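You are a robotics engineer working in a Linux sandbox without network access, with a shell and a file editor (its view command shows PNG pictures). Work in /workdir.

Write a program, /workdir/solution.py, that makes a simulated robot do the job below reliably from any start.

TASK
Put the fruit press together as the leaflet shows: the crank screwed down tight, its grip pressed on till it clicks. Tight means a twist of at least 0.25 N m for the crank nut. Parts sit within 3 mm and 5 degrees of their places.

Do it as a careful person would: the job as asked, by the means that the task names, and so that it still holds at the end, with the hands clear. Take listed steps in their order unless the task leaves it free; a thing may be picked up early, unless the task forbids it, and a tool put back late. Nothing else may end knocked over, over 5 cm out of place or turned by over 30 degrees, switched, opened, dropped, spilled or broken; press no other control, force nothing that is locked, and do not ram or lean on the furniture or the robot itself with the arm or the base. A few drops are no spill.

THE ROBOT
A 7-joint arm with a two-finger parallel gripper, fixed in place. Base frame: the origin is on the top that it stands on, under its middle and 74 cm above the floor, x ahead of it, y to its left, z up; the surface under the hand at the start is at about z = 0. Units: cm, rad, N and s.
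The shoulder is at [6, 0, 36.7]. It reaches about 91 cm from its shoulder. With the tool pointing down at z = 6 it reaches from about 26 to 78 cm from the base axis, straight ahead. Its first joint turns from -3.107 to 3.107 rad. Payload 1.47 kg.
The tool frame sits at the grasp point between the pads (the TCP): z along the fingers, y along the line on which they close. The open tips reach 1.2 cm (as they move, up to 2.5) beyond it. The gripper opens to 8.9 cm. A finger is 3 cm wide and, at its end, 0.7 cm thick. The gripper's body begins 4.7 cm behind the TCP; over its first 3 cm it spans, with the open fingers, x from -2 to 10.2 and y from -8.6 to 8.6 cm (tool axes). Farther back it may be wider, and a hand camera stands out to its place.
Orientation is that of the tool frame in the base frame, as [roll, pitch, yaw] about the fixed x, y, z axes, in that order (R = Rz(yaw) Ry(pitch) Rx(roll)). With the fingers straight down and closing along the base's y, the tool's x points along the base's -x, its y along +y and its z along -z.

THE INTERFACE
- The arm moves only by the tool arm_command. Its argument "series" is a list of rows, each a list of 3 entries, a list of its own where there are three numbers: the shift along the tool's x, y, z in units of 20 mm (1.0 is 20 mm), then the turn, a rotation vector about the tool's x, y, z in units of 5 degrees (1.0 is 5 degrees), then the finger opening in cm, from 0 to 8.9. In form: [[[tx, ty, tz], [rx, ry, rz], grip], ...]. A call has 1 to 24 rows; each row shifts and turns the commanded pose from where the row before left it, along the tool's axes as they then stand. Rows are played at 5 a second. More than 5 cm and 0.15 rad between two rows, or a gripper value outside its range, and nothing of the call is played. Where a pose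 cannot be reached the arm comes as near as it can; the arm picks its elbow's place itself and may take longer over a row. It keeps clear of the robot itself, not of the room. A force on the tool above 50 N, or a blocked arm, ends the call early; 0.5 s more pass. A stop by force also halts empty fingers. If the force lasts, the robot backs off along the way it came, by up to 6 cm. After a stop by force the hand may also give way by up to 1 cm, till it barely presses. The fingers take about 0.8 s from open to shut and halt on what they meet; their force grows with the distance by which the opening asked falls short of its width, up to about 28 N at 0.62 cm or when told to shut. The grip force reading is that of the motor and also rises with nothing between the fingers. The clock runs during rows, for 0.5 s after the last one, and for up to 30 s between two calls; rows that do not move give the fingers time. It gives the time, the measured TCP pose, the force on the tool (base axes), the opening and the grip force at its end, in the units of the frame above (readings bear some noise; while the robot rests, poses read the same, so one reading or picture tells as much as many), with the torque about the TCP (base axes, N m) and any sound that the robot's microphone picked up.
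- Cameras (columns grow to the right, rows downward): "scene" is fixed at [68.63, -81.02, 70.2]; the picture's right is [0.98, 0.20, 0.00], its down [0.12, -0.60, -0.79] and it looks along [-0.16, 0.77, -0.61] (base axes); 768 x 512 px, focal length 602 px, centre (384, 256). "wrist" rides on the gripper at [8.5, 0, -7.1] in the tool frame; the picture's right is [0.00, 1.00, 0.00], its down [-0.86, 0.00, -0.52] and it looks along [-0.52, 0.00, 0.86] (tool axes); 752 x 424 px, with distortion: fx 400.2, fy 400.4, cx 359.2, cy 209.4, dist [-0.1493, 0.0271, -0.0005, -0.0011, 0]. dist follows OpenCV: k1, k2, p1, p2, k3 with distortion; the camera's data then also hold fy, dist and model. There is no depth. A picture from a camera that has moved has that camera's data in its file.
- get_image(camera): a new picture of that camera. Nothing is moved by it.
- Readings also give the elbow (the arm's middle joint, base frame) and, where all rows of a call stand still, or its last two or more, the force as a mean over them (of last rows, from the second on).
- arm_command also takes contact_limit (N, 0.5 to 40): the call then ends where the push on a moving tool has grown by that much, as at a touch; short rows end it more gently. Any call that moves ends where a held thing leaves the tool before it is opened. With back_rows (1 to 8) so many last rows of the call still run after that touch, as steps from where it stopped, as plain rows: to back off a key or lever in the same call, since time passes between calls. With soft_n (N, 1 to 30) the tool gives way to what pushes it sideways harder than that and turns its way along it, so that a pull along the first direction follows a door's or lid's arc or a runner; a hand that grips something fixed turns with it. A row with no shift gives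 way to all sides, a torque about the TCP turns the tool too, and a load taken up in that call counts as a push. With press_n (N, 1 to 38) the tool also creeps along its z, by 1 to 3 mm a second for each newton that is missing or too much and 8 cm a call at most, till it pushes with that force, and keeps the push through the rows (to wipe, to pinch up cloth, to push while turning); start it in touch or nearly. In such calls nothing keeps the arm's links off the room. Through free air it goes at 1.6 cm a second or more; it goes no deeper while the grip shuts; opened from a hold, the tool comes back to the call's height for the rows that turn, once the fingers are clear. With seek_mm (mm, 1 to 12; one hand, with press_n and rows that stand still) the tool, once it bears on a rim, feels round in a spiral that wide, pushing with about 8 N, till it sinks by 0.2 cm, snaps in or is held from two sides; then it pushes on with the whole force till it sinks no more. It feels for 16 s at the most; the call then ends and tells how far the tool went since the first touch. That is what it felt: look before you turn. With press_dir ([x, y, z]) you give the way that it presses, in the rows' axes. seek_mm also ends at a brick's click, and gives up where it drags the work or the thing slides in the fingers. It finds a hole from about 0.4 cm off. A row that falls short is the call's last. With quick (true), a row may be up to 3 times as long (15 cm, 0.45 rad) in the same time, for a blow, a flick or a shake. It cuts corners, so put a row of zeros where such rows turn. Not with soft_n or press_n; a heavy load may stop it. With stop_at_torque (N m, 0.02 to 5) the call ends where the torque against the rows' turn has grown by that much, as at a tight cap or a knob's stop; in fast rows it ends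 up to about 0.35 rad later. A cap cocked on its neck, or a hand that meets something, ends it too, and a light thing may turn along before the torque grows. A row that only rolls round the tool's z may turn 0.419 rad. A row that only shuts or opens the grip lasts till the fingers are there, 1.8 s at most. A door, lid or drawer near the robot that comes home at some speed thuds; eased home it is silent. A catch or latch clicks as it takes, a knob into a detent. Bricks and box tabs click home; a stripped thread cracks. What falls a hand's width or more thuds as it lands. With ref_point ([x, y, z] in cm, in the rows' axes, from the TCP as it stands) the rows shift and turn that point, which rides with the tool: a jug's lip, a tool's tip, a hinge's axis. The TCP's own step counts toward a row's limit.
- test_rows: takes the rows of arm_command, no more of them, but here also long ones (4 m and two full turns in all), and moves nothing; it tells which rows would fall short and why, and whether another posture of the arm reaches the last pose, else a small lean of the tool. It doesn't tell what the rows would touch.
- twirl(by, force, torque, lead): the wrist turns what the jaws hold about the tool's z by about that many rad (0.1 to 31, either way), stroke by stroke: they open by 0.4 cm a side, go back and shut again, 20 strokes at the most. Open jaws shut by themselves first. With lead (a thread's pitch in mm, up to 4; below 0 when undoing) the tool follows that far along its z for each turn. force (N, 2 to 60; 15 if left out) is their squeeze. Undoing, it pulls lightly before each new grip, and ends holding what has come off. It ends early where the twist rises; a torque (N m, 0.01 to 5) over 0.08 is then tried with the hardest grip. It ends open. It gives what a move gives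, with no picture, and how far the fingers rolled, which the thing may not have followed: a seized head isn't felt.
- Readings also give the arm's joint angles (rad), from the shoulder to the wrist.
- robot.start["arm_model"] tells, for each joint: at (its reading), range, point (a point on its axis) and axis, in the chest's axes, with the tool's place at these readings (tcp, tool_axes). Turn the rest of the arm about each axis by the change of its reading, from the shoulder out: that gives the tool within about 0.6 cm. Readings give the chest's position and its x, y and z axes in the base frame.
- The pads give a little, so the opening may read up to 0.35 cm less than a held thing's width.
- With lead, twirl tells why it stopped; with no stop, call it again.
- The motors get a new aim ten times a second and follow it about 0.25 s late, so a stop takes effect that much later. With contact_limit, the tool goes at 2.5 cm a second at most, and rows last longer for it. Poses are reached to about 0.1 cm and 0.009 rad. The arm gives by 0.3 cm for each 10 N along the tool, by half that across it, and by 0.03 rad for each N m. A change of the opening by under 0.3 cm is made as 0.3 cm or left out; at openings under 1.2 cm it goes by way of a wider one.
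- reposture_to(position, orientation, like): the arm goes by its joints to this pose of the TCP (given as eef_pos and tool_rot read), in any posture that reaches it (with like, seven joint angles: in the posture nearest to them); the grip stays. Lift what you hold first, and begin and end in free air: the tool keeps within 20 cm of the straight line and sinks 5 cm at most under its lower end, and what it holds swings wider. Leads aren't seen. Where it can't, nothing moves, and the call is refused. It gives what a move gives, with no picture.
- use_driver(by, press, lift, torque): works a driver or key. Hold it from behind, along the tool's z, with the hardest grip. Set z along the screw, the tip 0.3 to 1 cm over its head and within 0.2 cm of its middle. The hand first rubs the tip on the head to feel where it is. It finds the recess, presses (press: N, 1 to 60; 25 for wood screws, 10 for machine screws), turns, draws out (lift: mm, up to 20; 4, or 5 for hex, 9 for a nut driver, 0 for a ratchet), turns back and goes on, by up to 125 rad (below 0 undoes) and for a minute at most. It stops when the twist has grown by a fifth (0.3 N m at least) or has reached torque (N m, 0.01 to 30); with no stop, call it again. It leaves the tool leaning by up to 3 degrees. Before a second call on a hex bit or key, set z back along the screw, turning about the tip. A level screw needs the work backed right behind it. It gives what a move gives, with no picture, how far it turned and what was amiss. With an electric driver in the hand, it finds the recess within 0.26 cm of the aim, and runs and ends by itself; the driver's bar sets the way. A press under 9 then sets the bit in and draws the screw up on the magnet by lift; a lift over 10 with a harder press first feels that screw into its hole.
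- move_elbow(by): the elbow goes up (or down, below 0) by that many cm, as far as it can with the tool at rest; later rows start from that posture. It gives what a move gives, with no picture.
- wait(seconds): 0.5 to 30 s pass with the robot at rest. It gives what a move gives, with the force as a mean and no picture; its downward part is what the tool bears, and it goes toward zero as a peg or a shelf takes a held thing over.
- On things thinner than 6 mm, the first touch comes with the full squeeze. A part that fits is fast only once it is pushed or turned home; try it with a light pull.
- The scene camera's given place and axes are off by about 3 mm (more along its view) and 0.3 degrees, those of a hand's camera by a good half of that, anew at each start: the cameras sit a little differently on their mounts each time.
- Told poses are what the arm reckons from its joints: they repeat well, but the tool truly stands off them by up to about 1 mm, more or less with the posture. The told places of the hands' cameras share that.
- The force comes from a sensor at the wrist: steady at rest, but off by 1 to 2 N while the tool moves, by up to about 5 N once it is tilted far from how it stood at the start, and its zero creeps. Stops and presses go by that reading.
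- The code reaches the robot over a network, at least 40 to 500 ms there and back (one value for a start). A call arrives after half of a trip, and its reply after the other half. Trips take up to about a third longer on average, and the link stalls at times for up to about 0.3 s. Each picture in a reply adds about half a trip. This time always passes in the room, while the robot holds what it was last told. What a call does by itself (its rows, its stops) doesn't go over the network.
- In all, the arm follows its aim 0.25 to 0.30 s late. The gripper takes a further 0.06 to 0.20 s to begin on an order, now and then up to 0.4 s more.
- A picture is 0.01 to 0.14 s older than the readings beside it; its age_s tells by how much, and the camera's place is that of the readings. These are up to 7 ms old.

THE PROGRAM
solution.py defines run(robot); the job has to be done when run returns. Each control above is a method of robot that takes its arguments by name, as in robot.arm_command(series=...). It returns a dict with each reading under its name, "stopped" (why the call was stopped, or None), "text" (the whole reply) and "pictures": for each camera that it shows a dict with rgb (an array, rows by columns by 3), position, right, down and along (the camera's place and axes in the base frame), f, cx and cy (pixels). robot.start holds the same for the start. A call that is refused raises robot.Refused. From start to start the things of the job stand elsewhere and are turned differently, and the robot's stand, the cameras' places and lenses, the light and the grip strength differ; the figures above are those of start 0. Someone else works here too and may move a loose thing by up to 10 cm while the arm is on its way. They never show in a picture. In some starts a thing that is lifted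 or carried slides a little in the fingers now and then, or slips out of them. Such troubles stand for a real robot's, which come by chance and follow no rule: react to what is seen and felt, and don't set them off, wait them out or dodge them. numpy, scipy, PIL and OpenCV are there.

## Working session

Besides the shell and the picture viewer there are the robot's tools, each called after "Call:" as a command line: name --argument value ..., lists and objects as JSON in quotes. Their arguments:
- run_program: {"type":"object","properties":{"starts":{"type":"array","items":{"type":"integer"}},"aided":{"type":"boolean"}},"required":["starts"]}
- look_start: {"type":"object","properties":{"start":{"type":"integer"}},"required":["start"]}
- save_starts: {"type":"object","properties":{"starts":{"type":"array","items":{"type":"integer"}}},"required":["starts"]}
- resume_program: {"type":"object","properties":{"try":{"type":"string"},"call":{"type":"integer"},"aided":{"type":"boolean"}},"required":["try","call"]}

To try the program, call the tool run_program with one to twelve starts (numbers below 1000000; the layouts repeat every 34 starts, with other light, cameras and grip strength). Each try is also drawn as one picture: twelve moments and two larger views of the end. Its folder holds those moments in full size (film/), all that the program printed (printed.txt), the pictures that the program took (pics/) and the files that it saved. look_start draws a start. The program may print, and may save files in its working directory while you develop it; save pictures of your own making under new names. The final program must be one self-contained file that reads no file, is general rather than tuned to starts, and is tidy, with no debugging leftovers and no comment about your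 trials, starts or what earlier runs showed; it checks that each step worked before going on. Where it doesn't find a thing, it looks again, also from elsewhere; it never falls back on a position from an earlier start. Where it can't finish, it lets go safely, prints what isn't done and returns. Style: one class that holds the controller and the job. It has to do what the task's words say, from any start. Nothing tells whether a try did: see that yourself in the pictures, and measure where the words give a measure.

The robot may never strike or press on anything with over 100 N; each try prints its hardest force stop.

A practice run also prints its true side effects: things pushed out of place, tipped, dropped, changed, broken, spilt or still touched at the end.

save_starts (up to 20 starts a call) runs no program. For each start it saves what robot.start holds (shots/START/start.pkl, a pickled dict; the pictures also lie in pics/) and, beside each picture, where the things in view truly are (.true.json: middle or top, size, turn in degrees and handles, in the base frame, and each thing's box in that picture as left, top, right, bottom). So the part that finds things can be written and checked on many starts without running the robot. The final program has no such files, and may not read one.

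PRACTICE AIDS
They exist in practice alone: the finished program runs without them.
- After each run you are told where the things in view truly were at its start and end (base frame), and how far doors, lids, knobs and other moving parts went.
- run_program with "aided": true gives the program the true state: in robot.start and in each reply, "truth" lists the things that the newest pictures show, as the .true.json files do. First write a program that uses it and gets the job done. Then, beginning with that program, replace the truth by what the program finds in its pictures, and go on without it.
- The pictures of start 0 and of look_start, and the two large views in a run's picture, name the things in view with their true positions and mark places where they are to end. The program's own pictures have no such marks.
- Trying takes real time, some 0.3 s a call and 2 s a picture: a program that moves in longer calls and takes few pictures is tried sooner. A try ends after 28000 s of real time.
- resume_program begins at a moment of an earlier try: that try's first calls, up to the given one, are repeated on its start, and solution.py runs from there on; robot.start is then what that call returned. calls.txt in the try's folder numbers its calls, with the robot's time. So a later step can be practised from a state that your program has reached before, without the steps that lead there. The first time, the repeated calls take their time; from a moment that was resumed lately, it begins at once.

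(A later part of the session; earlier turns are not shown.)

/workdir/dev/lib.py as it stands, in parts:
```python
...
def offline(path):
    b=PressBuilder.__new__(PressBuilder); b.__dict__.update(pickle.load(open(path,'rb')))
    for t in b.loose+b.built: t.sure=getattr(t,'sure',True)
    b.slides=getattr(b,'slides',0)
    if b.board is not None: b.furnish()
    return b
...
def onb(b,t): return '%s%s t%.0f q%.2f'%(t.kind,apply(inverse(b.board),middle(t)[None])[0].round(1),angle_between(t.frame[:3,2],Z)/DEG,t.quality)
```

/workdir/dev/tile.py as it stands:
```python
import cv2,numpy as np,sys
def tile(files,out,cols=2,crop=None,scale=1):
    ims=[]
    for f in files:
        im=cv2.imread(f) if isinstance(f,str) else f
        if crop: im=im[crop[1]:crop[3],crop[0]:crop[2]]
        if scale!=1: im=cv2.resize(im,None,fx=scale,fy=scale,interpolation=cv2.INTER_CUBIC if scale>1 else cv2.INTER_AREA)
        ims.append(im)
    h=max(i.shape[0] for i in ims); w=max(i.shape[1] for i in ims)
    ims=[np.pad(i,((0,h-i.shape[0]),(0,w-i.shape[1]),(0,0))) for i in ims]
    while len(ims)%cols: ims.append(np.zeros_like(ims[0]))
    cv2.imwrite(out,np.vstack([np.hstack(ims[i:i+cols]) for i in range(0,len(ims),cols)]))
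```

```bash
cd /workdir && awk '/=== STEP 3/,/=== STEP 4/' runs/038_start19/log.txt | grep "inspect\|search\|slide(\|take(\|plan_transfer" | cut -c1-150 | sed -n 14,70p; cat > /tmp/v.py <<'EOF'
exec(open('/workdir/dev/lib.py').read())
for p in sorted(glob.glob('/workdir/runs/038_start19/state_c_stave_*'),key=lambda p:int(p.split('_')[-1][:-4])):
    b=offline(p); print(p.split('_')[-1],len(b.built),b.unseen.get('stave'),[onb(b,t)[5:] for t in b.loose if t.kind=='stave'])
EOF
python3 /tmp/v.py
```

```text
 plan_transfer(stave[-9.92  9.46  1.91] t90 q0.90, arr) -> None [calls 320-319 pic 66 cpu 0] 
 plan_transfer(stave[-9.92  9.46  1.91] t90 q0.90, arr) -> plan(stave g57 w3.3 c3.1 tilt 30/60 open 5.5/5.5) [calls 320-319 pic 66 cpu 2] 
 take(plan(stave g57 w3.3 c3.1 tilt 30/60 open 5.5/5.5)) -> True [calls 320-331 pic 68 cpu 0] 
 inspect([34.06 -0.09  6.83], 12, 25, 2) -> None [calls 348-353 pic 72 cpu 0] 
 plan_transfer(stave[-30.02   4.01   6.81] t0 q0.87, arr) -> plan(stave g157 w1.0 c1.4 tilt 20/20 open 3.2/3.2) [calls 354-353 pic 72 cpu 1] 
 take(plan(stave g157 w1.0 c1.4 tilt 20/20 open 3.2/3.2)) -> True [calls 354-363 pic 74 cpu 0] 
 inspect([40.09 19.22  1.13], 14, 25, 3) -> None [calls 379-393 pic 80 cpu 1] 
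 plan_transfer(stave[-44.08  12.38   0.73] t90 q0.81, arr) -> None [calls 394-393 pic 80 cpu 0] 
 plan_transfer(stave[-44.08  12.38   0.73] t90 q0.81, arr) -> None [calls 394-393 pic 80 cpu 0] 
 plan_transfer(stave[-44.08  12.38   0.73] t90 q0.81, arr) -> None [calls 394-393 pic 80 cpu 0] 
  plan_slide(stave[-44.08  12.38   0.73] t90 q0.81) -> touch(PUSH tilt 0 shift [ 0. 10.  0.]) [calls 394-393 pic 80 cpu 3] 
 slide(stave[-44.14  21.88   0.73] t90 q0.81) -> True [calls 394-404 pic 80 cpu 3] 
 inspect([51.99 14.04  0.72], 14, 25, 3) -> None [calls 405-416 pic 83 cpu 2] 
 plan_transfer(stave[-45.04  20.91   0.55] t90 q0.77, arr) -> plan(stave g61 w3.3 c3.6 tilt 30/60 open 5.5/5.5) [calls 417-416 pic 83 cpu 0] 
 take(plan(stave g61 w3.3 c3.6 tilt 30/60 open 5.5/5.5)) -> True [calls 417-428 pic 85 cpu 0] 
 inspect([ 26.27 -33.95  10.15], 12, 25, 2) -> None [calls 448-455 pic 90 cpu 1] 
 plan_transfer(stave[ 3.89 -3.89 10.12] t0 q0.84, arr) -> plan(stave g157 w1.0 c1.5 tilt 20/20 open 3.2/3.2) [calls 456-455 pic 90 cpu 1] 
 take(plan(stave g157 w1.0 c1.5 tilt 20/20 open 3.2/3.2)) -> True [calls 456-465 pic 92 cpu 0] 
 inspect([ 46.68 -77.45   3.84], 12, 25, 3) -> None [calls 479-487 pic 98 cpu 2] 
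  inspect([ 46.94 -77.49   3.93], 17, 31, 3) -> None [calls 488-495 pic 101 cpu 1] 
  inspect([ 39.99 -66.08   1.99], 17, 31, 3) -> None [calls 496-507 pic 104 cpu 2] 
  inspect([ 21.96 -84.06   1.99], 17, 31, 3) -> None [calls 508-517 pic 107 cpu 2] 
  inspect([ 39.03 -74.84   8.44], 9, 24, 3) -> None [calls 518-527 pic 110 cpu 1] 
  inspect([ 21.99 -66.06   1.99], 17, 31, 3) -> None [calls 528-537 pic 113 cpu 1] 
  inspect([ 40.01 -48.08   1.99], 17, 31, 3) -> None [calls 538-547 pic 116 cpu 2] 
  inspect([ 58.01 -48.11   1.99], 17, 31, 3) -> None [calls 548-557 pic 119 cpu 0] 
  inspect([ 22.01 -48.06   1.99], 17, 31, 3) -> None [calls 558-568 pic 122 cpu 2] 
  inspect([ 33.91 -32.68  11.41], 9, 24, 3) -> None [calls 569-582 pic 125 cpu 2] 
  inspect([  3.96 -84.03   1.99], 17, 31, 3) -> None [calls 583-592 pic 128 cpu 0] 
  inspect([  3.99 -66.03   1.99], 17, 31, 3) -> None [calls 593-602 pic 131 cpu 0] 
  inspect([ 40.04 -30.08   1.99], 17, 31, 3) -> None [calls 603-615 pic 134 cpu 2] 
  inspect([ 58.04 -30.11   1.99], 17, 31, 3) -> None [calls 616-624 pic 137 cpu 0] 
  inspect([  4.01 -48.03   1.99], 17, 31, 3) -> None [calls 625-636 pic 140 cpu 0] 
  inspect([ 22.04 -30.06   1.99], 17, 31, 3) -> None [calls 637-650 pic 143 cpu 2] 
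  inspect([  4.04 -30.03   1.99], 17, 31, 3) -> None [calls 651-660 pic 146 cpu 0] 
  inspect([ 40.07 -12.08   1.99], 17, 31, 3) -> None [calls 661-672 pic 149 cpu 2] 
  inspect([28.96  0.14  2.53], 9, 24, 3) -> None [calls 673-682 pic 152 cpu 3] 
 search(stave) -> None [calls 488-682 pic 152 cpu 24] 
 inspect([30.94  2.29  2.53], 12, 25, 2) -> None [calls 683-687 pic 154 cpu 1] 
 plan_transfer(stave[-32.34   0.8    2.6 ] t87 q0.75, arr) -> None [calls 688-687 pic 154 cpu 0] 
 plan_transfer(stave[-32.34   0.8    2.6 ] t87 q0.75, arr) -> None [calls 688-687 pic 154 cpu 0] 
 plan_transfer(stave[-32.34   0.8    2.6 ] t87 q0.75, arr) -> None [calls 688-687 pic 154 cpu 0] 
  plan_slide(stave[-32.34   0.8    2.6 ] t87 q0.75) -> touch(PUSH tilt 20 shift [-19.   0.   0.]) [calls 688-687 pic 154 cpu 1] 
 slide(stave[-50.89   0.82   2.6 ] t87 q0.75) -> True [calls 688-696 pic 154 cpu 1] 
 inspect([28.87  0.34  1.81], 12, 25, 2) -> None [calls 697-702 pic 156 cpu 0] 
 plan_transfer(stave[-30.9   -1.52   1.77] t90 q0.90, arr) -> plan(stave g65 w3.3 c4.3 tilt 30/60 open 5.5/5.5) [calls 703-702 pic 156 cpu 0] 
 take(plan(stave g65 w3.3 c4.3 tilt 30/60 open 5.5/5.5)) -> False [calls 703-714 pic 157 cpu 0] 
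 inspect([30.93 20.82  2.6 ], 14, 25, 3) -> None [calls 715-728 pic 160 cpu 1] 
 inspect([30.77  8.82  1.74], 12, 25, 2) -> None [calls 729-733 pic 162 cpu 1] 
 plan_transfer(stave[-38.91   0.72   1.79] t90 q0.85, arr) -> plan(stave g65 w3.3 c4.1 tilt 30/60 open 5.5/5.5) [calls 734-733 pic 162 cpu 0] 
 take(plan(stave g65 w3.3 c4.1 tilt 30/60 open 5.5/5.5)) -> True [calls 734-744 pic 164 cpu 0] 
 inspect([28.55  0.86  1.76], 14, 25, 3) -> None [calls 771-779 pic 172 cpu 1] 
 plan_transfer(stave[-30.86  -1.52   1.7 ] t91 q0.72, arr) -> plan(stave g89 w3.3 c5.0 tilt 41/50 open 5.5/5.5) [calls 780-779 pic 172 cpu 0] 
 take(plan(stave g89 w3.3 c5.0 tilt 41/50 open 5.5/5.5)) -> True [calls 780-793 pic 174 cpu 0] 
72.pkl 0 0 ['[46.2 16.6  0.7] t89 q0.72', '[47.4 16.7  3.8] t59 q0.66', '[-3.4 21.5  5.3] t1 q0.91', '[-18.9  -1.6   1.8] t90 q0.93', '[-26.   12.3   3.6] t89 q0.90', '[-34.2   6.    3.4] t108 q0.83', '[-43.4  12.6   1.1] t89 q0.83', '[-23.5   9.4   1.9] t90 q0.83']
101.pkl 1 0 ['[46.2 16.6  0.7] t89 q0.72', '[47.4 16.7  3.8] t59 q0.66', '[-18.9  -1.6   1.8] t90 q0.93', '[-26.   12.3   3.6] t89 q0.90', '[-34.2   6.    3.4] t108 q0.83', '[-43.4  12.6   1.1] t89 q0.83', '[-23.5   9.4   1.9] t90 q0.83']
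115.pkl 1 0 ['[46.2 16.6  0.7] t89 q0.72', '[47.4 16.7  3.8] t59 q0.66', '[-18.9  -1.6   1.8] t90 q0.93', '[-25.9  12.4   3.4] t91 q0.82', '[-34.2   6.1   3.4] t72 q0.90', '[-43.3  12.5   1.2] t90 q0.86', '[-23.5   9.5   1.8] t90 q0.82']
149.pkl 2 0 ['[46.2 16.6  0.7] t89 q0.72', '[47.4 16.7  3.8] t59 q0.66', '[-18.9  -1.6   1.8] t90 q0.93', '[-34.1   6.    3.5] t72 q0.86', '[-43.3  12.5   1.2] t90 q0.86', '[-23.5   9.4   1.8] t89 q0.87']
189.pkl 3 0 ['[46.2 16.6  0.7] t89 q0.72', '[47.4 16.7  3.8] t59 q0.66', '[-34.1   6.    3.5] t72 q0.86', '[-43.3  12.5   1.2] t90 q0.86', '[-23.4   9.5   1.8] t90 q0.92']
230.pkl 3 0 ['[46.2 16.6  0.7] t89 q0.72', '[47.4 16.7  3.8] t59 q0.66', '[-43.4  12.5   1.2] t90 q0.88', '[-23.5   9.4   1.9] t91 q0.88', '[-30.    4.    6.9] t0 q1.00']
274.pkl 4 0 ['[46.2 16.6  0.7] t89 q0.72', '[47.4 16.7  3.8] t59 q0.66', '[-43.4  12.5   1.2] t90 q0.88', '[-23.5   9.4   1.8] t90 q0.77']
291.pkl 4 0 ['[46.2 16.6  0.7] t89 q0.72', '[47.4 16.7  3.8] t59 q0.66', '[-49.3  10.    1.1] t90 q0.85', '[-23.5   9.4   1.8] t90 q0.77']
308.pkl 4 0 ['[46.2 16.6  0.7] t89 q0.72', '[47.4 16.7  3.8] t59 q0.66', '[-49.3  10.    1.1] t90 q0.85', '[-10.1   9.5   1.8] t90 q0.80']
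347.pkl 4 0 ['[46.2 16.6  0.7] t89 q0.72', '[47.4 16.7  3.8] t59 q0.66', '[-49.3  10.    1.1] t90 q0.85', '[-30.    4.    6.8] t0 q1.00']
378.pkl 5 0 ['[46.2 16.6  0.7] t89 q0.72', '[47.4 16.7  3.8] t59 q0.66', '[-49.3  10.    1.1] t90 q0.85']
404.pkl 5 0 ['[46.2 16.6  0.7] t89 q0.72', '[47.4 16.7  3.8] t59 q0.66', '[-44.1  21.9   0.7] t90 q0.81']
447.pkl 5 0 ['[46.2 16.6  0.7] t89 q0.72', '[47.4 16.7  3.8] t59 q0.66', '[ 3.9 -3.8 10.2] t0 q1.00']
478.pkl 6 0 ['[46.2 16.6  0.7] t89 q0.72', '[47.4 16.7  3.8] t59 q0.66']
487.pkl 6 0 []
696.pkl 6 0 ['[-50.9   0.8   2.6] t87 q0.75', '[-30.4  -1.2   1.8] t90 q0.91']
714.pkl 6 0 ['[-50.9   0.8   2.6] t87 q0.75', '[-30.9  -1.5   1.8] t90 q0.90']
728.pkl 6 0 ['[-30.9  -1.5   1.8] t90 q0.90', '[-38.9   0.7   1.7] t90 q0.88']
770.pkl 7 0 ['[-30.9  -1.5   1.8] t90 q0.86']
```

```bash
cd /workdir && ls && wc -l src/*.py && cat build.sh && ls dev
```

```text
build.sh
dev
pics
runs
shots
solution.py
src
start0
   119 src/10_geometry.py
   262 src/20_arm.py
    81 src/30_shapes.py
    47 src/33_fixtures.py
   177 src/35_parts.py
   199 src/40_vision.py
   176 src/42_search.py
    86 src/44_board.py
   219 src/60_motion.py
   117 src/62_looking.py
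   126 src/63_finding.py
   185 src/64_planning.py
   273 src/66_handling.py
   163 src/70_job.py
   145 src/72_crank.py
    39 src/80_build.py
     3 src/99_run.py
  2417 total
#!/bin/bash
# build.sh [dev tail files...]
cd /workdir; cat src/[0-9]*.py > solution.py
for f in "$@"; do echo >> solution.py; cat dev/$f >> solution.py; done
python3 -c "import ast;ast.parse(open('/workdir/solution.py').read())" && wc -l solution.py
a.png
all.py
b.png
base.py
collect.py
data
dims.py
e1.py
e2.py
kin0.py
lib.py
meas.py
odd.sh
recal.py
refuse.py
refuse2.py
room.py
sheet.py
sheet0.png
sheet12.png
sheet16.png
sheet20.png
sheet24.png
sheet28.png
sheet32.png
sheet4.png
sheet8.png
show.sh
spy.py
src_v1
sub.py
sum.sh
t0.py
t1.py
t10.py
t11.py
t12.py
t13.py
t14.py
t15.py
t16.py
t17.py
t18.py
t19.py
t2.py
t20.py
t21.py
t22.py
t23.py
t24.py
t3.py
t4.py
t5.py
t6.py
t7.py
t8.py
t9.py
tile.py
truth.py
```

```bash
cd /workdir && cat src/72_crank.py
```

```text
    # The crank

    def swing_about(self, place, angle, rise):
        """Turns the hand about an upright line."""
        shares = np.linspace(0, 1, 9)[1:]
        return self.play(shifted(pose(place) @ turned(angle * shares) @ pose(-place) @ self.aim, rise * shares[:, None] * Z))

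    def start_thread(self, seat, feel):
        """Sets the held nut on the spindle's top and turns it. Tells whether it then resists a light pull."""
        in_hand = self.held.in_hand
        self.line(self.hold_at(shifted(seat, 0.6 * Z)), 0.5)
        before = self.aim
        self.swing_about(seat[:3, 3], STARTING_TURN, 0)
        self.rest()
        free, turn = self.force, difference(self.aim, before)[5]
        self.sink(seat, -0.5, 3.0, 0.08)
        if feel:
            self.rest(seek_mm=4, **self.downward(5))
        self.swing_about((self.aim @ in_hand)[:3, 3], -turn, 0 if feel else -0.1)
        self.shift((0.5 if feel else 0.38) * Z, 0.1)
        self.rest()
        caught = self.holding() and free[2] - self.force[2] > 4.5
        if caught:
            self.shift(-0.028 * (free[2] - self.force[2]) * Z)
        return caught and self.holding()

    def put_nut(self, seats, mouth):
        for attempt in range(4):
            visit = self.bring_over(self.pan @ seats, 0.8)
            if visit and self.start_thread(visit.seat, attempt > 0):
                nut = self.let_go(visit.opening)
                self.accept(nut, visit.frame)
                if self.measure_crank(nut, self.look(self.on_press(22), 24, 2)):
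                    return True
                self.give_up(nut)
                break
        return False

    def measure_crank(self, nut, views):
        """Measures how far the nut is turned and how high it stands. Tells whether it is seen on the spindle."""
        part, screens = PARTS["nut"], screens_of(thing for thing in self.built if thing.kind not in ("nut", "grip"))
        frames = pose(self.on_press(nut.frame[2, 3])) @ around(120)
        hold = stiffness(np.array([0.1, 0.1, 0.2 if len(views) > 1 else 0.03]), np.array([0.003, 0.003, 0.3]))
        frames = [nut.frame, *frames[np.argsort(-edge_merit(part.shape, frames, views, None, 0.25))[:4]]]
        frames = [fit(part.shape, frame, views, None, (10, 8, 6, 4, 3, 2, 2), (frame, hold), screens) for frame in frames]
        scores = [np.average(found, weights=share + 1e-6)
                  for share, found in (support(part.shape, frame, views, None, screens, 2.5).T for frame in frames)]
        if not views or max(scores) < 0.55:
            return False
        nut.frame = frames[np.argmax(scores)]
        if self.part("grip"):
            self.part("grip").frame = nut.frame @ GRIP_SEAT
        return True

    def over_hub(self, nut, rise):
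        """The tool pose, a rise over the one at which the fingers stand on either side of the nut's hub."""
        return pose(nut.frame[:3, 3] + (0.6 + tip_reach(CRANK_OPENING) + rise) * Z,
                    spin(np.arctan2(nut.frame[1, 0], nut.frame[0, 0]), 2) @ spin(np.pi, 0))

    def hover_over_crank(self, nut):
        self.get_clear()
        self.fingers(CRANK_OPENING)
        tools = self.over_hub(nut, 9) @ around(4)
        return any(self.go(tool) for tool in tools[np.argsort(unhandiness(tools))])

    def straddle(self, nut):
        """Winds the wrist back and lowers the fingers on either side of the hub. Tells whether they got down."""
        over = self.over_hub(nut, 2.8)
        turn = np.arctan2(*(self.aim[:3, :3].T @ over[:3, 0])[[1, 0]])
        least = JOINT_LOW[6] + 0.3 - self.joints[6]
        self.roll(least + (turn - least) % np.pi, 0.35)
        over = over if over[:3, 0] @ self.aim[:3, 0] > 0 else over @ turned(np.pi)
        return self.line(over, 1.0) and self.creep(shifted(over, -2.8 * Z), 4.0, 0.35) < 0.4

    def push_round(self, nut):
        """Pushes the crank round with loose fingers, as far as the wrist goes. Tells whether it met resistance."""
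        before = self.joints[6]
        met = not self.roll(JOINT_HIGH[6] - 0.15 - before, 0.09, stop_at_torque=0.07)
        turn = max(self.joints[6] - before - CRANK_PLAY, 0)
        nut.frame = shifted(nut.frame, -PITCH * turn / (2 * np.pi) * Z) @ turned(-turn)
        self.roll(-0.25, 0.1)
        return met

    def tighten(self, nut):
        """Grips the hub and turns it by small steps. Tells whether the twist rose to tight."""
        self.rest()
        free, before, twists = self.moment[2], self.joints[6], np.zeros(1)
        self.fingers(CRANK_OPENING - 1.5)
        while len(twists) < (45 if twists[-1] > 0.1 else 16) and twists[-1] < TIGHT and (twists > 0.7 * TIGHT).sum() < 16:
            self.play([self.aim @ turned(0.03)] * 3)
            twists = np.append(twists, self.moment[2] - free)
        nut.frame = nut.frame @ turned(before - self.joints[6])
        self.fingers(CRANK_OPENING)
        return twists[-4:].max() > 0.7 * TIGHT

    def screw_down(self, met=False):
        """Runs the nut down the spindle and tightens it. Tells whether it is tight and is seen down on the washer."""
        nut, in_place = self.part("nut"), self.hover_over_crank(self.part("nut"))
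        for _ in range(30):
            if not (in_place and self.measure_crank(nut, [self.snap()]) and self.straddle(nut)):
                self.find_press()
                in_place = self.measure_crank(nut, self.look(self.on_press(21), 22, 2)) and self.hover_over_crank(nut)
                continue
            tight, met = (self.tighten(nut), False) if met else (False, self.push_round(nut))
            in_place = self.shift(2.8 * Z, 0.7, contact_limit=6)
            if tight:
                return (self.measure_crank(nut, self.look(self.on_press(21), 22, 2))
                        and abs(nut.frame[2, 3] - self.on_press(NUT_SEAT)[2]) < 0.25)
        return False

    def fit_nut(self):
        return (self.part("nut") or self.fit_part("nut", pose(SPINDLE_TOP * Z) @ around(24), 0.0, self.put_nut)) and self.screw_down()

    def put_grip(self, seats):
        """Stands the held grip on the crank's pin. It dabs about for the pin, since rubbing would turn the crank."""
        mouth = PIN_TOP - CRANK_BAR[2][1]
        visit = self.bring_over(seats, mouth + 0.8)
        for offset in DABS if visit else []:
            seat = shifted(visit.seat, offset)
            if self.holding():
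                self.line(self.hold_at(shifted(seat, (mouth + 0.3) * Z)), 0.5)
            if not self.sink(seat, mouth - 0.8, 3.5, 0.08):
                break
            if self.height_over(seat) < mouth - 0.4:
                if self.sink(seat, 0.1, 4.0, 0.12):
                    self.let_go(visit.opening)
                break
            self.shift(0.35 * Z)

    def fit_grip(self):
        """Puts the grip on the crank's pin and presses it home. Tells whether it clicked and is seen in its seat."""
        nut, self.clicked = self.part("nut"), False
        for _ in range(16):
            self.measure_crank(nut, self.look(apply(nut.frame, (PIN + 3 * Z)[None])[0], 21, 2))
            seats, grips = nut.frame @ GRIP_SEAT @ around(24), self.choose("grip")
            offset = grips[0].frame[:3, 3] - seats[0, :3, 3] if grips else None
            if grips and norm(offset[:2]) < 0.45 and abs(offset[2]) < 1.9:
                if self.clicked and self.sits(grips[0], seats[0]):
                    return self.accept(grips[0], seats[0])
                self.press_on(grips[0], apply(grips[0].frame, GRIP_HEIGHT * Z[None])[0], 38)
            elif self.fetch(grips, seats):
                self.put_grip(seats)
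            self.put_aside()
        return False
```

```bash
cd /workdir && cat src/60_motion.py src/62_looking.py src/63_finding.py
```

```text
# ------------------------------------------------------------------------------------------------ the job

ABOVE_PARTS = [block((-200, 200), (-200, 200), (-50, 13))]
ABOVE_ALL = [block((-200, 200), (-200, 200), (-50, 24))]
AIR = 2.5
ARM_MARGIN = 1.0
STAND_OFF, HOVER = 5.0, 1.5
STARTING_TURN = 0.5
CRANK_OPENING, CRANK_PLAY = 3.6, 0.58
TIGHT = 0.5
DABS = np.vstack([0 * Z, 0.14 * heading(np.arange(6) * np.pi / 3), 0.27 * heading(np.arange(12) * np.pi / 6)])


class PressBuilder:
    """Moves the arm, looks through the cameras and builds the press."""

    def __init__(self, robot):
        self.robot, self.clicked, self.slides = robot, False, 0
        self.note(robot.start)
        self.aim, self.opening = self.tool, WIDE_OPEN
        self.mount = inverse(self.tool) @ make_view(robot.start["pictures"]["wrist"]).frame
        self.corrections = {"wrist": np.eye(4), "scene": np.eye(4)}
        self.whites = {}
        self.random = np.random.default_rng(0)
        self.board = self.pan = self.leaflet = self.held = None
        self.room = ABOVE_ALL + STAND + AWNING
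        self.loose, self.built = [], []
        self.last_seen, self.unseen = {}, {}

    # Moving

    def note(self, reply):
        self.tool = pose(reply["eef_pos"], Rotation.from_euler("xyz", reply["tool_rot"]).as_matrix())
        self.joints = np.array(reply["joint angles"], float)
        self.force, self.moment = np.array(reply["wrist_force"], float), np.array(reply["moment"], float)
        self.width, self.stopped, self.reply = reply["gripper_width"], reply.get("stopped") or "", reply["text"]
        self.listen(reply)
        if "left the tool" in self.stopped:
            self.lose_held()

    def listen(self, reply):
        """Keeps track of whether a push fit has clicked home and not popped off again."""
        heard = " ".join(line for line in reply["text"].splitlines() if line.startswith("heard"))
        self.clicked = (self.clicked or "click" in heard or "snap" in heard) and "pop" not in heard

    def lose_held(self):
        if self.held is not None:
            self.last_seen[self.held.kind] = np.append(self.tool[:2, 3], 2)
        self.held = None

    def play(self, goals, **options):
        """Takes the tool through closely spaced poses. Tells whether it got to the last without a stop."""
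        for first in range(0, len(goals), 24):
            rows = []
            for goal in goals[first:first + 24]:
                step, self.aim = inverse(self.aim) @ goal, goal
                rows.append([(step[:3, 3] / 2).tolist(), (to_vector(step[:3, :3]) / DEG / 5).tolist(), float(self.opening)])
            self.note(self.robot.arm_command(series=rows, **options))
            ended = bool(self.stopped) or "out of reach" in self.reply
            if ended or "press_n" in options or norm(self.tool[:3, 3] - self.aim[:3, 3]) > 0.3 + 0.035 * norm(self.force):
                self.aim = self.tool
            if ended:
                return False
        return True

    def line(self, goal, step=2.0, turn=0.1, **options):
        """Goes straight to a pose; in shorter steps where the folded arm halts by itself."""
        for share in (1, 0.4, 0.2):
            arrived = self.play(between(self.aim, goal, share * step, share * turn), **options)
            if "robot's body" not in self.stopped:
                break
        return arrived

    def shift(self, vector, step=2.0, **options):
        return self.line(shifted(self.aim, vector), step, **options)

    def roll(self, angle, step, **options):
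        return self.play(self.aim @ turned(np.linspace(0, angle, int(abs(angle) / step) + 2)[1:]), **options)

    def rest(self, rows=3, **options):
        return self.play([self.aim] * rows, **options)

    def downward(self, force):
        """The options for pressing straight down."""
        return {"press_n": force, "press_dir": (-self.aim[2, :3]).tolist()}

    def fingers(self, opening):
        self.opening = float(np.clip(opening, 0, WIDE_OPEN))
        self.rest(1)

    def obstacles(self, without=None):
        return (self.room + bulk_of(thing for thing in self.built if thing is not without)
                + swollen(bulk_of(thing for thing in self.loose if thing is not without), 0.12))

    def airspace(self):
        """What a move through free air has to stay away from."""
        press = [] if self.pan is None else placed([drum(6.0, (0, SPINDLE_TOP))], self.pan)
        return self.room + ABOVE_PARTS + press + bulk_of(self.built + self.loose)

    def cloud(self):
        """Balls around the hand and what it holds."""
        if self.held is None:
            return rough_hand_balls(self.opening)
        return np.vstack([rough_hand_balls(self.width), balls(apply(self.held.in_hand, PARTS[self.held.kind].skin), 0.2)])

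    def leeway(self, joints, cloud, obstacles):
        """How much room the arm and the hand have in each posture. A held thing is kept over the table."""
        tools = tool_pose(joints)
        gaps = np.minimum(arm_clearance(joints, cloud, obstacles), clearance(cloud, tools, obstacles))
        return gaps if self.held is None else np.minimum(gaps, (inverse(self.board) @ tools)[..., 1, 3] - TABLE_FRONT)

    def choose_postures(self, tool, cloud, obstacles, margin):
        """The postures for a tool pose that keep the arm clear, with their costs, the best first."""
        joints = postures(tool)
        if not len(joints):
            return joints, np.zeros(0)
        gaps = arm_clearance(joints, cloud, obstacles)
        costs = awkwardness(joints) + 0.15 * np.maximum(5 - gaps, 0) + 0.12 * norm(joints - self.joints)
        order = [k for k in np.argsort(costs) if gaps[k] > margin]
        return joints[order], costs[order]

    def find_route(self, goal, growth):
        """Postures between which the joints can move evenly from here to the goal, or None.
        From either end, the room on the way has to grow by so many cm for each rad."""
        cloud, obstacles, start = self.cloud(), self.airspace(), self.joints
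        slack = np.minimum(self.leeway(np.array([start, goal]), cloud, obstacles) - 0.3, AIR)

        def free(a, b):
            path = np.linspace(a, b, int(np.abs(b - a).max() / 0.07) + 3)
            needed = np.minimum(slack[0] + growth * norm(path - start), slack[1] + growth * norm(path - goal))
            return all((self.leeway(path[k::3], cloud, obstacles) > np.minimum(needed[k::3], AIR)).all() for k in range(3))

        def extend(ways, via):
            nearest = sorted(ways[1:], key=lambda way: norm(way[-1] - via))[:2]
            return next((way + [via] for way in ways[:1] + nearest if free(way[-1], via)), None)

        if free(start, goal):
            return [goal]
        trees = [[start]], [[goal]]
        lifts = [follow(end, shifted(tool_pose(end), 6 * Z)) for end in (start, goal)]
        vias = [lift[-1] for lift in lifts if lift is not None]
        for spread in (0.3, 0.6, 0.9):
            some = start + self.random.uniform(0, 1, (200, 1)) * (goal - start) + self.random.normal(0, spread, (200, 7))
            some = some[(joint_room(some) > 0.15) & (some[:, 3] > 0.4)]
            some = some[self.leeway(some, cloud, obstacles) > AIR + 1.5]
            vias += list(some[np.argsort(norm(some - start) + norm(some - goal))][:30])
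        for via in vias:
            ways = [extend(tree, via) for tree in trees]
            if all(ways):
                return ways[0][1:] + ways[1][-2::-1]
            for tree, way in zip(trees, ways):
                tree += [way] if way else []
        return None

    def headroom(self, tool, cloud):
        """How far the tool has to rise from a pose to be in free air."""
        rises = np.arange(0, 36, 1.0)
        gaps = clearance(cloud, shifted(tool + 0 * rises[:, None, None], rises[:, None] * Z), self.airspace())
        return rises[(gaps > min(AIR, gaps.max()) - 0.2).argmax()]

    def get_clear(self):
        """Takes the hand up into free air. Where something is over it, it steps back or aside first."""
        cloud, hand, obstacles = self.cloud(), hand_balls(self.width), self.obstacles()
        ways = (-self.tool[:3, 2], unit((self.tool[:3, 3] - SHOULDER) * [1, 1, 0]), self.tool[:3, 0], -self.tool[:3, 0])
        steps = [0 * Z] + [length * way for length in (2, 5) for way in ways]
        for _ in range(4):
            if self.board is None or self.headroom(self.aim, cloud) == 0:
                return True
            asides = [shifted(self.aim, step) for step in steps]
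            tops = [shifted(aside, self.headroom(aside, cloud) * Z) for aside in asides]
            gaps = np.array([clearance(hand, np.concatenate([np.linspace(self.aim, a, 5), np.linspace(a, top, 24)]),
                                       obstacles, 2.0).min() for a, top in zip(asides, tops)])
            k = (gaps > min(gaps.max() - 0.05, 0.3)).argmax()
            care = {"contact_limit": 12} if gaps[k] < 1.5 else {}
            if not steps.pop(k).any() or self.line(asides[k], 1.0, **care):
                self.line(tops[k], 3.0, **care)
        return self.headroom(self.aim, cloud) == 0

    def reposture(self, joints, tool, splits=2):
        """Goes by the joints to a nearby posture and its tool pose; in shorter steps if that is refused."""
        try:
            self.note(self.robot.reposture_to(position=tool[:3, 3].tolist(), like=joints.tolist(),
                                              orientation=Rotation.from_matrix(tool[:3, :3]).as_euler("xyz").tolist()))
        except self.robot.Refused:
            steps = [(via, tool_pose(via)) for via in np.linspace(self.joints, joints, 4)[1:-1]] + [(joints, tool)]
            return splits > 0 and all(self.reposture(*step, splits - 1) for step in steps)
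        self.aim = self.tool if self.stopped else tool
        return not self.stopped

    def travel(self, goal, tool):
        """Goes through free air to a posture and its tool pose. Where the arm strays from the route, it finds a new
        one; where it meets something, it goes back a step and gives up."""
        for _ in range(3):
            self.get_clear()
            route = self.find_route(goal, 2.0) or self.find_route(goal, 0.4)
            if route is None:
                return False
            ends = [self.joints, *route]
            stops = [joints for a, b in zip(ends, route) for joints in np.linspace(a, b, int(np.abs(b - a).max()) + 2)[1:]]
            for joints in stops:
                before = self.joints, self.aim
                if not self.reposture(joints, tool if joints is stops[-1] else tool_pose(joints)):
                    if "blocked" in self.stopped or "force" in self.stopped:
                        self.reposture(*before)
                    return False
                if joints is stops[-1]:
                    return True
                if np.abs(self.joints - joints).max() > 0.7:
                    break
        return False

    def go(self, tool):
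        """Goes to a tool pose in free air, in any good posture."""
        cloud, obstacles = self.cloud(), self.airspace()
        if clearance(cloud, tool, obstacles) < AIR:
            return False
        joints, _ = self.choose_postures(tool, cloud, obstacles, AIR)
        return len(joints) > 0 and self.travel(joints[0], tool)

    # Looking

    def snap(self, camera="wrist"):
        reply = self.robot.get_image(camera=camera)
        self.listen(reply)
        return self.develop(camera, reply["pictures"][camera])

    def develop(self, camera, picture):
        view = make_view(picture)
        view.tool = view.frame @ inverse(self.mount) if camera == "wrist" else self.tool
        view.camera, view.told = camera, view.frame
        view.hand = (finger_solids(max(self.width - 0.4, 0)), view.tool)
        return self.update(view)

    def update(self, view):
        """Brings a view in line with what is known about its camera and about the room."""
        view.frame = view.told @ self.corrections[view.camera]
        view.white, view.maps = self.whites.get(view.camera, view.white), {}
        view.screens = [view.hand, (STAND_SOLIDS, np.eye(4))]
        view.screens += [] if self.board is None else [(PAN_SOLIDS, self.pan), (BOARD.solids[1:], self.board)]
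        view.screens += [] if self.leaflet is None else [(LEAFLET_SOLIDS, self.leaflet)]
        return view

    def viewpoints(self, target, distance):
        """Tool poses from which the hand's camera sees a point, its lines of sight, and how unhandy each is."""
        azimuth, elevation, roll = (grid(np.arange(0, 360, 30), (84, 70, 58, 45, 32), np.arange(-135, 181, 45)) * DEG).T
        along = heading(azimuth) * np.cos(elevation)[:, None] - Z * np.sin(elevation)[:, None]
        down = heading(azimuth) * np.sin(elevation)[:, None] + Z * np.cos(elevation)[:, None]
        rots = np.stack([np.cross(down, along), down, along], 2) @ spin(roll, 2) @ spin(-0.08, 0)
        tools = pose(target - distance * along, rots) @ inverse(self.mount)
        rays = target - along[:, None] * np.linspace(3, distance, 16)[:, None]
        blocked = distances(rays, self.room[1:]).min(1) < 0.5
        costs = (unhandiness(tools) + 0.15 * norm(tools[:, :3, 0] - self.tool[:3, 0])
                 + 1.5 * np.maximum(50 * DEG - elevation, 0) + 4 * blocked)
        keep = clearance(self.cloud(), tools, self.airspace()) > AIR
        return tools[keep], along[keep], costs[keep]

    def look(self, target, distance, count=1, earlier=()):
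        """Pictures of a point from sides that differ from each other and from those of earlier pictures."""
        views = []
        options = [self.viewpoints(target, distance + farther) for farther in (0, 7, 15)]
        tools, along, costs = (np.concatenate(column) for column in zip(*options))
        costs += 0.06 * (norm((tools @ self.mount)[:, :3, 3] - target) - distance) + self.random.uniform(0, 0.25, len(costs))
        for _ in range(count):
            sights = [unit(target - view.frame[:3, 3]) for view in [*earlier, *views]]
            alike = sum(2.5 * np.exp(-(norm(along - sight) / 0.6) ** 2) for sight in sights)
            for k in np.argsort(costs + alike)[:150]:
                costs[k] = np.inf
                if self.go(tools[k]):
                    views.append(self.snap())
                    break
        return views

    def on_board(self, x, y, z=0.0):
        return apply(self.board, np.array([[x, y, z]], float))[0]

    def on_press(self, height):
        return self.pan[:3, 3] + height * Z

    def furnish(self):
        self.room = TABLE + STAND + placed(BOARD_BULK + SURROUNDINGS, self.board) + placed(PAN_BULK, self.pan)
        if self.leaflet is None:
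            self.room += placed([block((-60, 60), (18, 40), (0, 27))], self.board)
        else:
            self.room += placed(LEAFLET_BULK, self.leaflet)

    def find_workplace(self):
        """Finds the board, the pan and the leaflet, and measures how the cameras really sit."""
        views = [self.develop(camera, picture) for camera, picture in self.robot.start["pictures"].items()]
        self.shift((max(44 - self.tool[2, 3], 0)) * Z)
        pan, first = find_pan(views), self.joints
        for turn in (0.6, -0.6, 1.2, -1.2):
            joints = first + turn * np.eye(7)[0]
            if pan is None and self.travel(joints, tool_pose(joints)):
                views = [self.snap("scene"), self.snap()]
                pan = find_pan(views)
        if pan is None:
            return False
        for _ in range(3):
            views += self.look(pan, 48, 1, views) + [self.snap("scene")]
            self.board, found = find_board(pan, views)
            self.pan = self.board
            if found > 0.7:
                break
        else:
            return False
        self.furnish()
        return self.measure_pan(views) and self.measure_leaflet(views)

    def measure_pan(self, views):
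        close = self.look(self.on_board(0, 0, 7), 26, 5)
        for view in close:
            view.screens = [view.hand]
        fits = [(view.told, *fit_pan(self.board, view)) for view in close]
        fits = [(camera, pan) for camera, pan, found in fits if found > 0.75]
        if len(fits) < 3:
            return False
        self.board, self.corrections["wrist"] = calibrate(self.board, *np.swapaxes(fits, 0, 1))
        self.pan = self.board
        spots = apply(self.board, grid(spaced(-41, 41, 1), spaced(-12, 17, 1), [BOARD_TOP]))
        spots = spots[norm(spots - self.board[:3, 3]) > 13]
        for camera in self.corrections:
            self.whites[camera] = board_colour(spots, [view for view in views + close if view.camera == camera])
        self.furnish()
        return True

    def measure_leaflet(self, views):
        views = [self.update(view) for view in views]
        for attempt in range(4):
            leaflet, found = find_leaflet(self.board, views)
            if attempt and found > 0.7:
                self.leaflet = leaflet
                self.furnish()
                break
            views += self.look(apply(leaflet, np.array([[0, 4, 10]]))[0], 45, 1, views[-attempt:] if attempt else [])
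        return True

    # Keeping track of the parts

    def missing(self, kind):
        return PARTS[kind].count - sum(thing.kind == kind for thing in self.loose + self.built + [self.held] if thing)

    def remeasure(self, thing, views, windows=(6, 4, 3, 2, 2, 1.5), hold=stiffness(0.5, 0.15), start=None):
        """Fits a known thing to new pictures. Gives its frame and, per picture, how much is in sight and found."""
        part, start = PARTS[thing.kind], thing.frame if start is None else start
        screens = screens_of(other for other in self.loose + self.built if other is not thing)
        prior = (start, about(hold, start[:3, :3] @ part.middle))
        frame = fit(part.shape, start, views, part.colour, windows, prior, screens)
        return frame, support(part.shape, frame, views, part.colour, screens).T

    def doubtful(self, kind):
        """The loose things of a kind that have never been seen well, the worst first."""
        return sorted((thing for thing in self.loose if thing.kind == kind and not thing.sure), key=lambda thing: thing.quality)

    def refit(self, thing, views):
        """Measures a loose thing anew, from several poses about its known one if it doesn't match well at once."""
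        part, best = PARTS[thing.kind], None
        steps = self.random.normal(0, 1, (12, 6)) * np.repeat([0.3, 0.25], 3) * (np.arange(12) > 0)[:, None]
        for step in steps:
            start = nudged(thing.frame @ pose(part.middle), step) @ pose(-part.middle)
            frame, (share, found) = self.remeasure(thing, views, start=start)
            score = share @ found / (share.sum() + 0.1)
            if share.sum() > 0.8 and (best is None or score > best[0] + 0.03):
                best = score, frame
            if best is None or not 0.35 < best[0] < 0.85:
                break
        if best:
            thing.quality, thing.frame = best
            thing.sure |= thing.quality > SURE
        return best is not None

    def take_stock(self, centre, radius, views):
        """Measures the loose things near a point anew, gives up those that are gone and looks for missing ones."""
        for thing in [thing for thing in self.loose if norm(middle(thing) - centre) < radius]:
            if self.refit(thing, views) and thing.quality < 0.55:
                self.give_up(thing)
        for thing in sorted(self.loose, key=lambda thing: thing.quality):
            if overlap(PARTS[thing.kind], thing.frame, bulk_of(other for other in self.loose if other is not thing)) > 0.3:
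                self.forget(thing)
        low, high = np.append(centre[:2] - radius, 0.2), np.append(centre[:2] + radius, min(centre[2] + 15, 28))
        for kind in PARTS:
            wanted = self.missing(kind) + len(self.doubtful(kind))
            if wanted > 0:
                self.loose += detect(kind, views, low, high, self.room + swollen(STAND, 1.0), self.loose + self.built,
                                     wanted, self.random)
                for thing in self.doubtful(kind)[:max(-self.missing(kind), 0)]:
                    self.forget(thing)

    def forget(self, thing):
        self.loose = [other for other in self.loose if other is not thing]
        self.built = [other for other in self.built if other is not thing]

    def give_up(self, thing):
        """Forgets a thing that isn't where it was. If it had been seen well, the search for it will begin there."""
        self.forget(thing)
        if thing.sure:
            self.last_seen[thing.kind] = middle(thing)

    def inspect(self, centre, radius, distance, count):
        views = self.look(centre, distance, count)
        if len(views) > 1:
            self.take_stock(centre, radius, views)

    def survey(self):
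        self.inspect(self.on_board(28, 2, 2), 27, 38, 3)
        self.inspect(self.on_board(-2, 17, 3), 15, 32, 3)
        self.inspect(self.on_board(-26, 4, 2), 29, 38, 4)
        self.unseen = {kind: self.missing(kind) for kind in PARTS}
        return True

    def search(self, kind):
        """Looks over the table, from where a kind of part was last seen outward, till one more turns up."""
        start = self.last_seen.get(kind, self.on_board(-28 if kind in ("stave", "washer", "grip") else 28, 4, 2))
        centres = apply(self.board, grid(np.arange(-54, 55, 18), (-26, -8, 10, 28), [2]))
        centres = centres[(distances(centres + 6 * Z, self.room[1:]) > 0) & (norm((centres - SHOULDER)[:, :2]) < 88)]
        for centre in [start, *centres[np.argsort(norm(centres - start))]]:
            known = list(self.loose)
            self.inspect(centre, 17, 31, 3)
            finds = [thing for thing in self.loose if thing.kind == kind and not among(thing, known)]
            for thing in finds:
                if thing.quality < 0.75:
                    self.inspect(middle(thing), 9, 24, 3)
            if any(among(thing, self.loose) for thing in finds) or not (self.missing(kind) or self.doubtful(kind)):
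                break
        self.unseen[kind] = self.missing(kind)

    # Keeping track of the press, which stands loose on the board

    def press_shape(self):
        return joined([(PAN, PAN.solids, np.eye(4))]
                      + [(PARTS[thing.kind].shape, PARTS[thing.kind].screens, inverse(self.pan) @ thing.frame)
                         for thing in self.built])

    def fit_press(self, model, frame, views, hold):
        """Fits the press to pictures. Gives its frame, how much of it is in sight and the share of that found."""
        for view in views:
            view.screens = [view.hand] + screens_of(self.loose)
            view.screens += [(PARTS[self.held.kind].screens, view.tool @ self.held.in_hand)] if self.held else []
        frame = fit(model, frame, views, None, (10, 8, 6, 4, 3, 2, 2), (frame, hold))
        share, found = support(model, frame, views, slack=2.5).T
        return frame, share.sum(), share @ found / (share.sum() + 1e-6)

    def press_offset(self, view):
        """By how much the press stands off its known place as the hand sees it now; None if it isn't there."""
        frame, share, found = self.fit_press(self.press_shape(), self.pan, [view], stiffness(0.15, 0.002))
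        offset = frame[:3, 3] - self.pan[:3, 3]
        if share > 0.15 and (found < 0.35 or norm(offset) > 0.5):
            return None
        return offset * (share > 0.08 and found > 0.5)

    def find_press(self):
        """Measures anew where the press stands."""
        views, model = self.look(self.on_press(8), 34, 3), self.press_shape()
        frames = nudged(self.pan, grid(spaced(-11, 11, 0.6), spaced(-11, 11, 0.6), [0], [0], [0], spaced(-0.3, 0.3, 0.1)))
        frames = [self.pan, *frames[np.argsort(-edge_merit(model, frames, views, None, 0.4))[:4]]]
        hold = stiffness(np.array([1, 1, 0.001]), np.array([1e-4, 1e-4, 0.1]))
        frame, _, found = max((self.fit_press(model, frame, views, hold) for frame in frames), key=lambda result: result[2])
        if found > 0.45:
            for thing in self.built + [thing for thing in self.loose if norm((middle(thing) - self.pan[:3, 3])[:2]) < 9]:
                thing.frame = frame @ inverse(self.pan) @ thing.frame
            self.pan = frame
            self.furnish()
```

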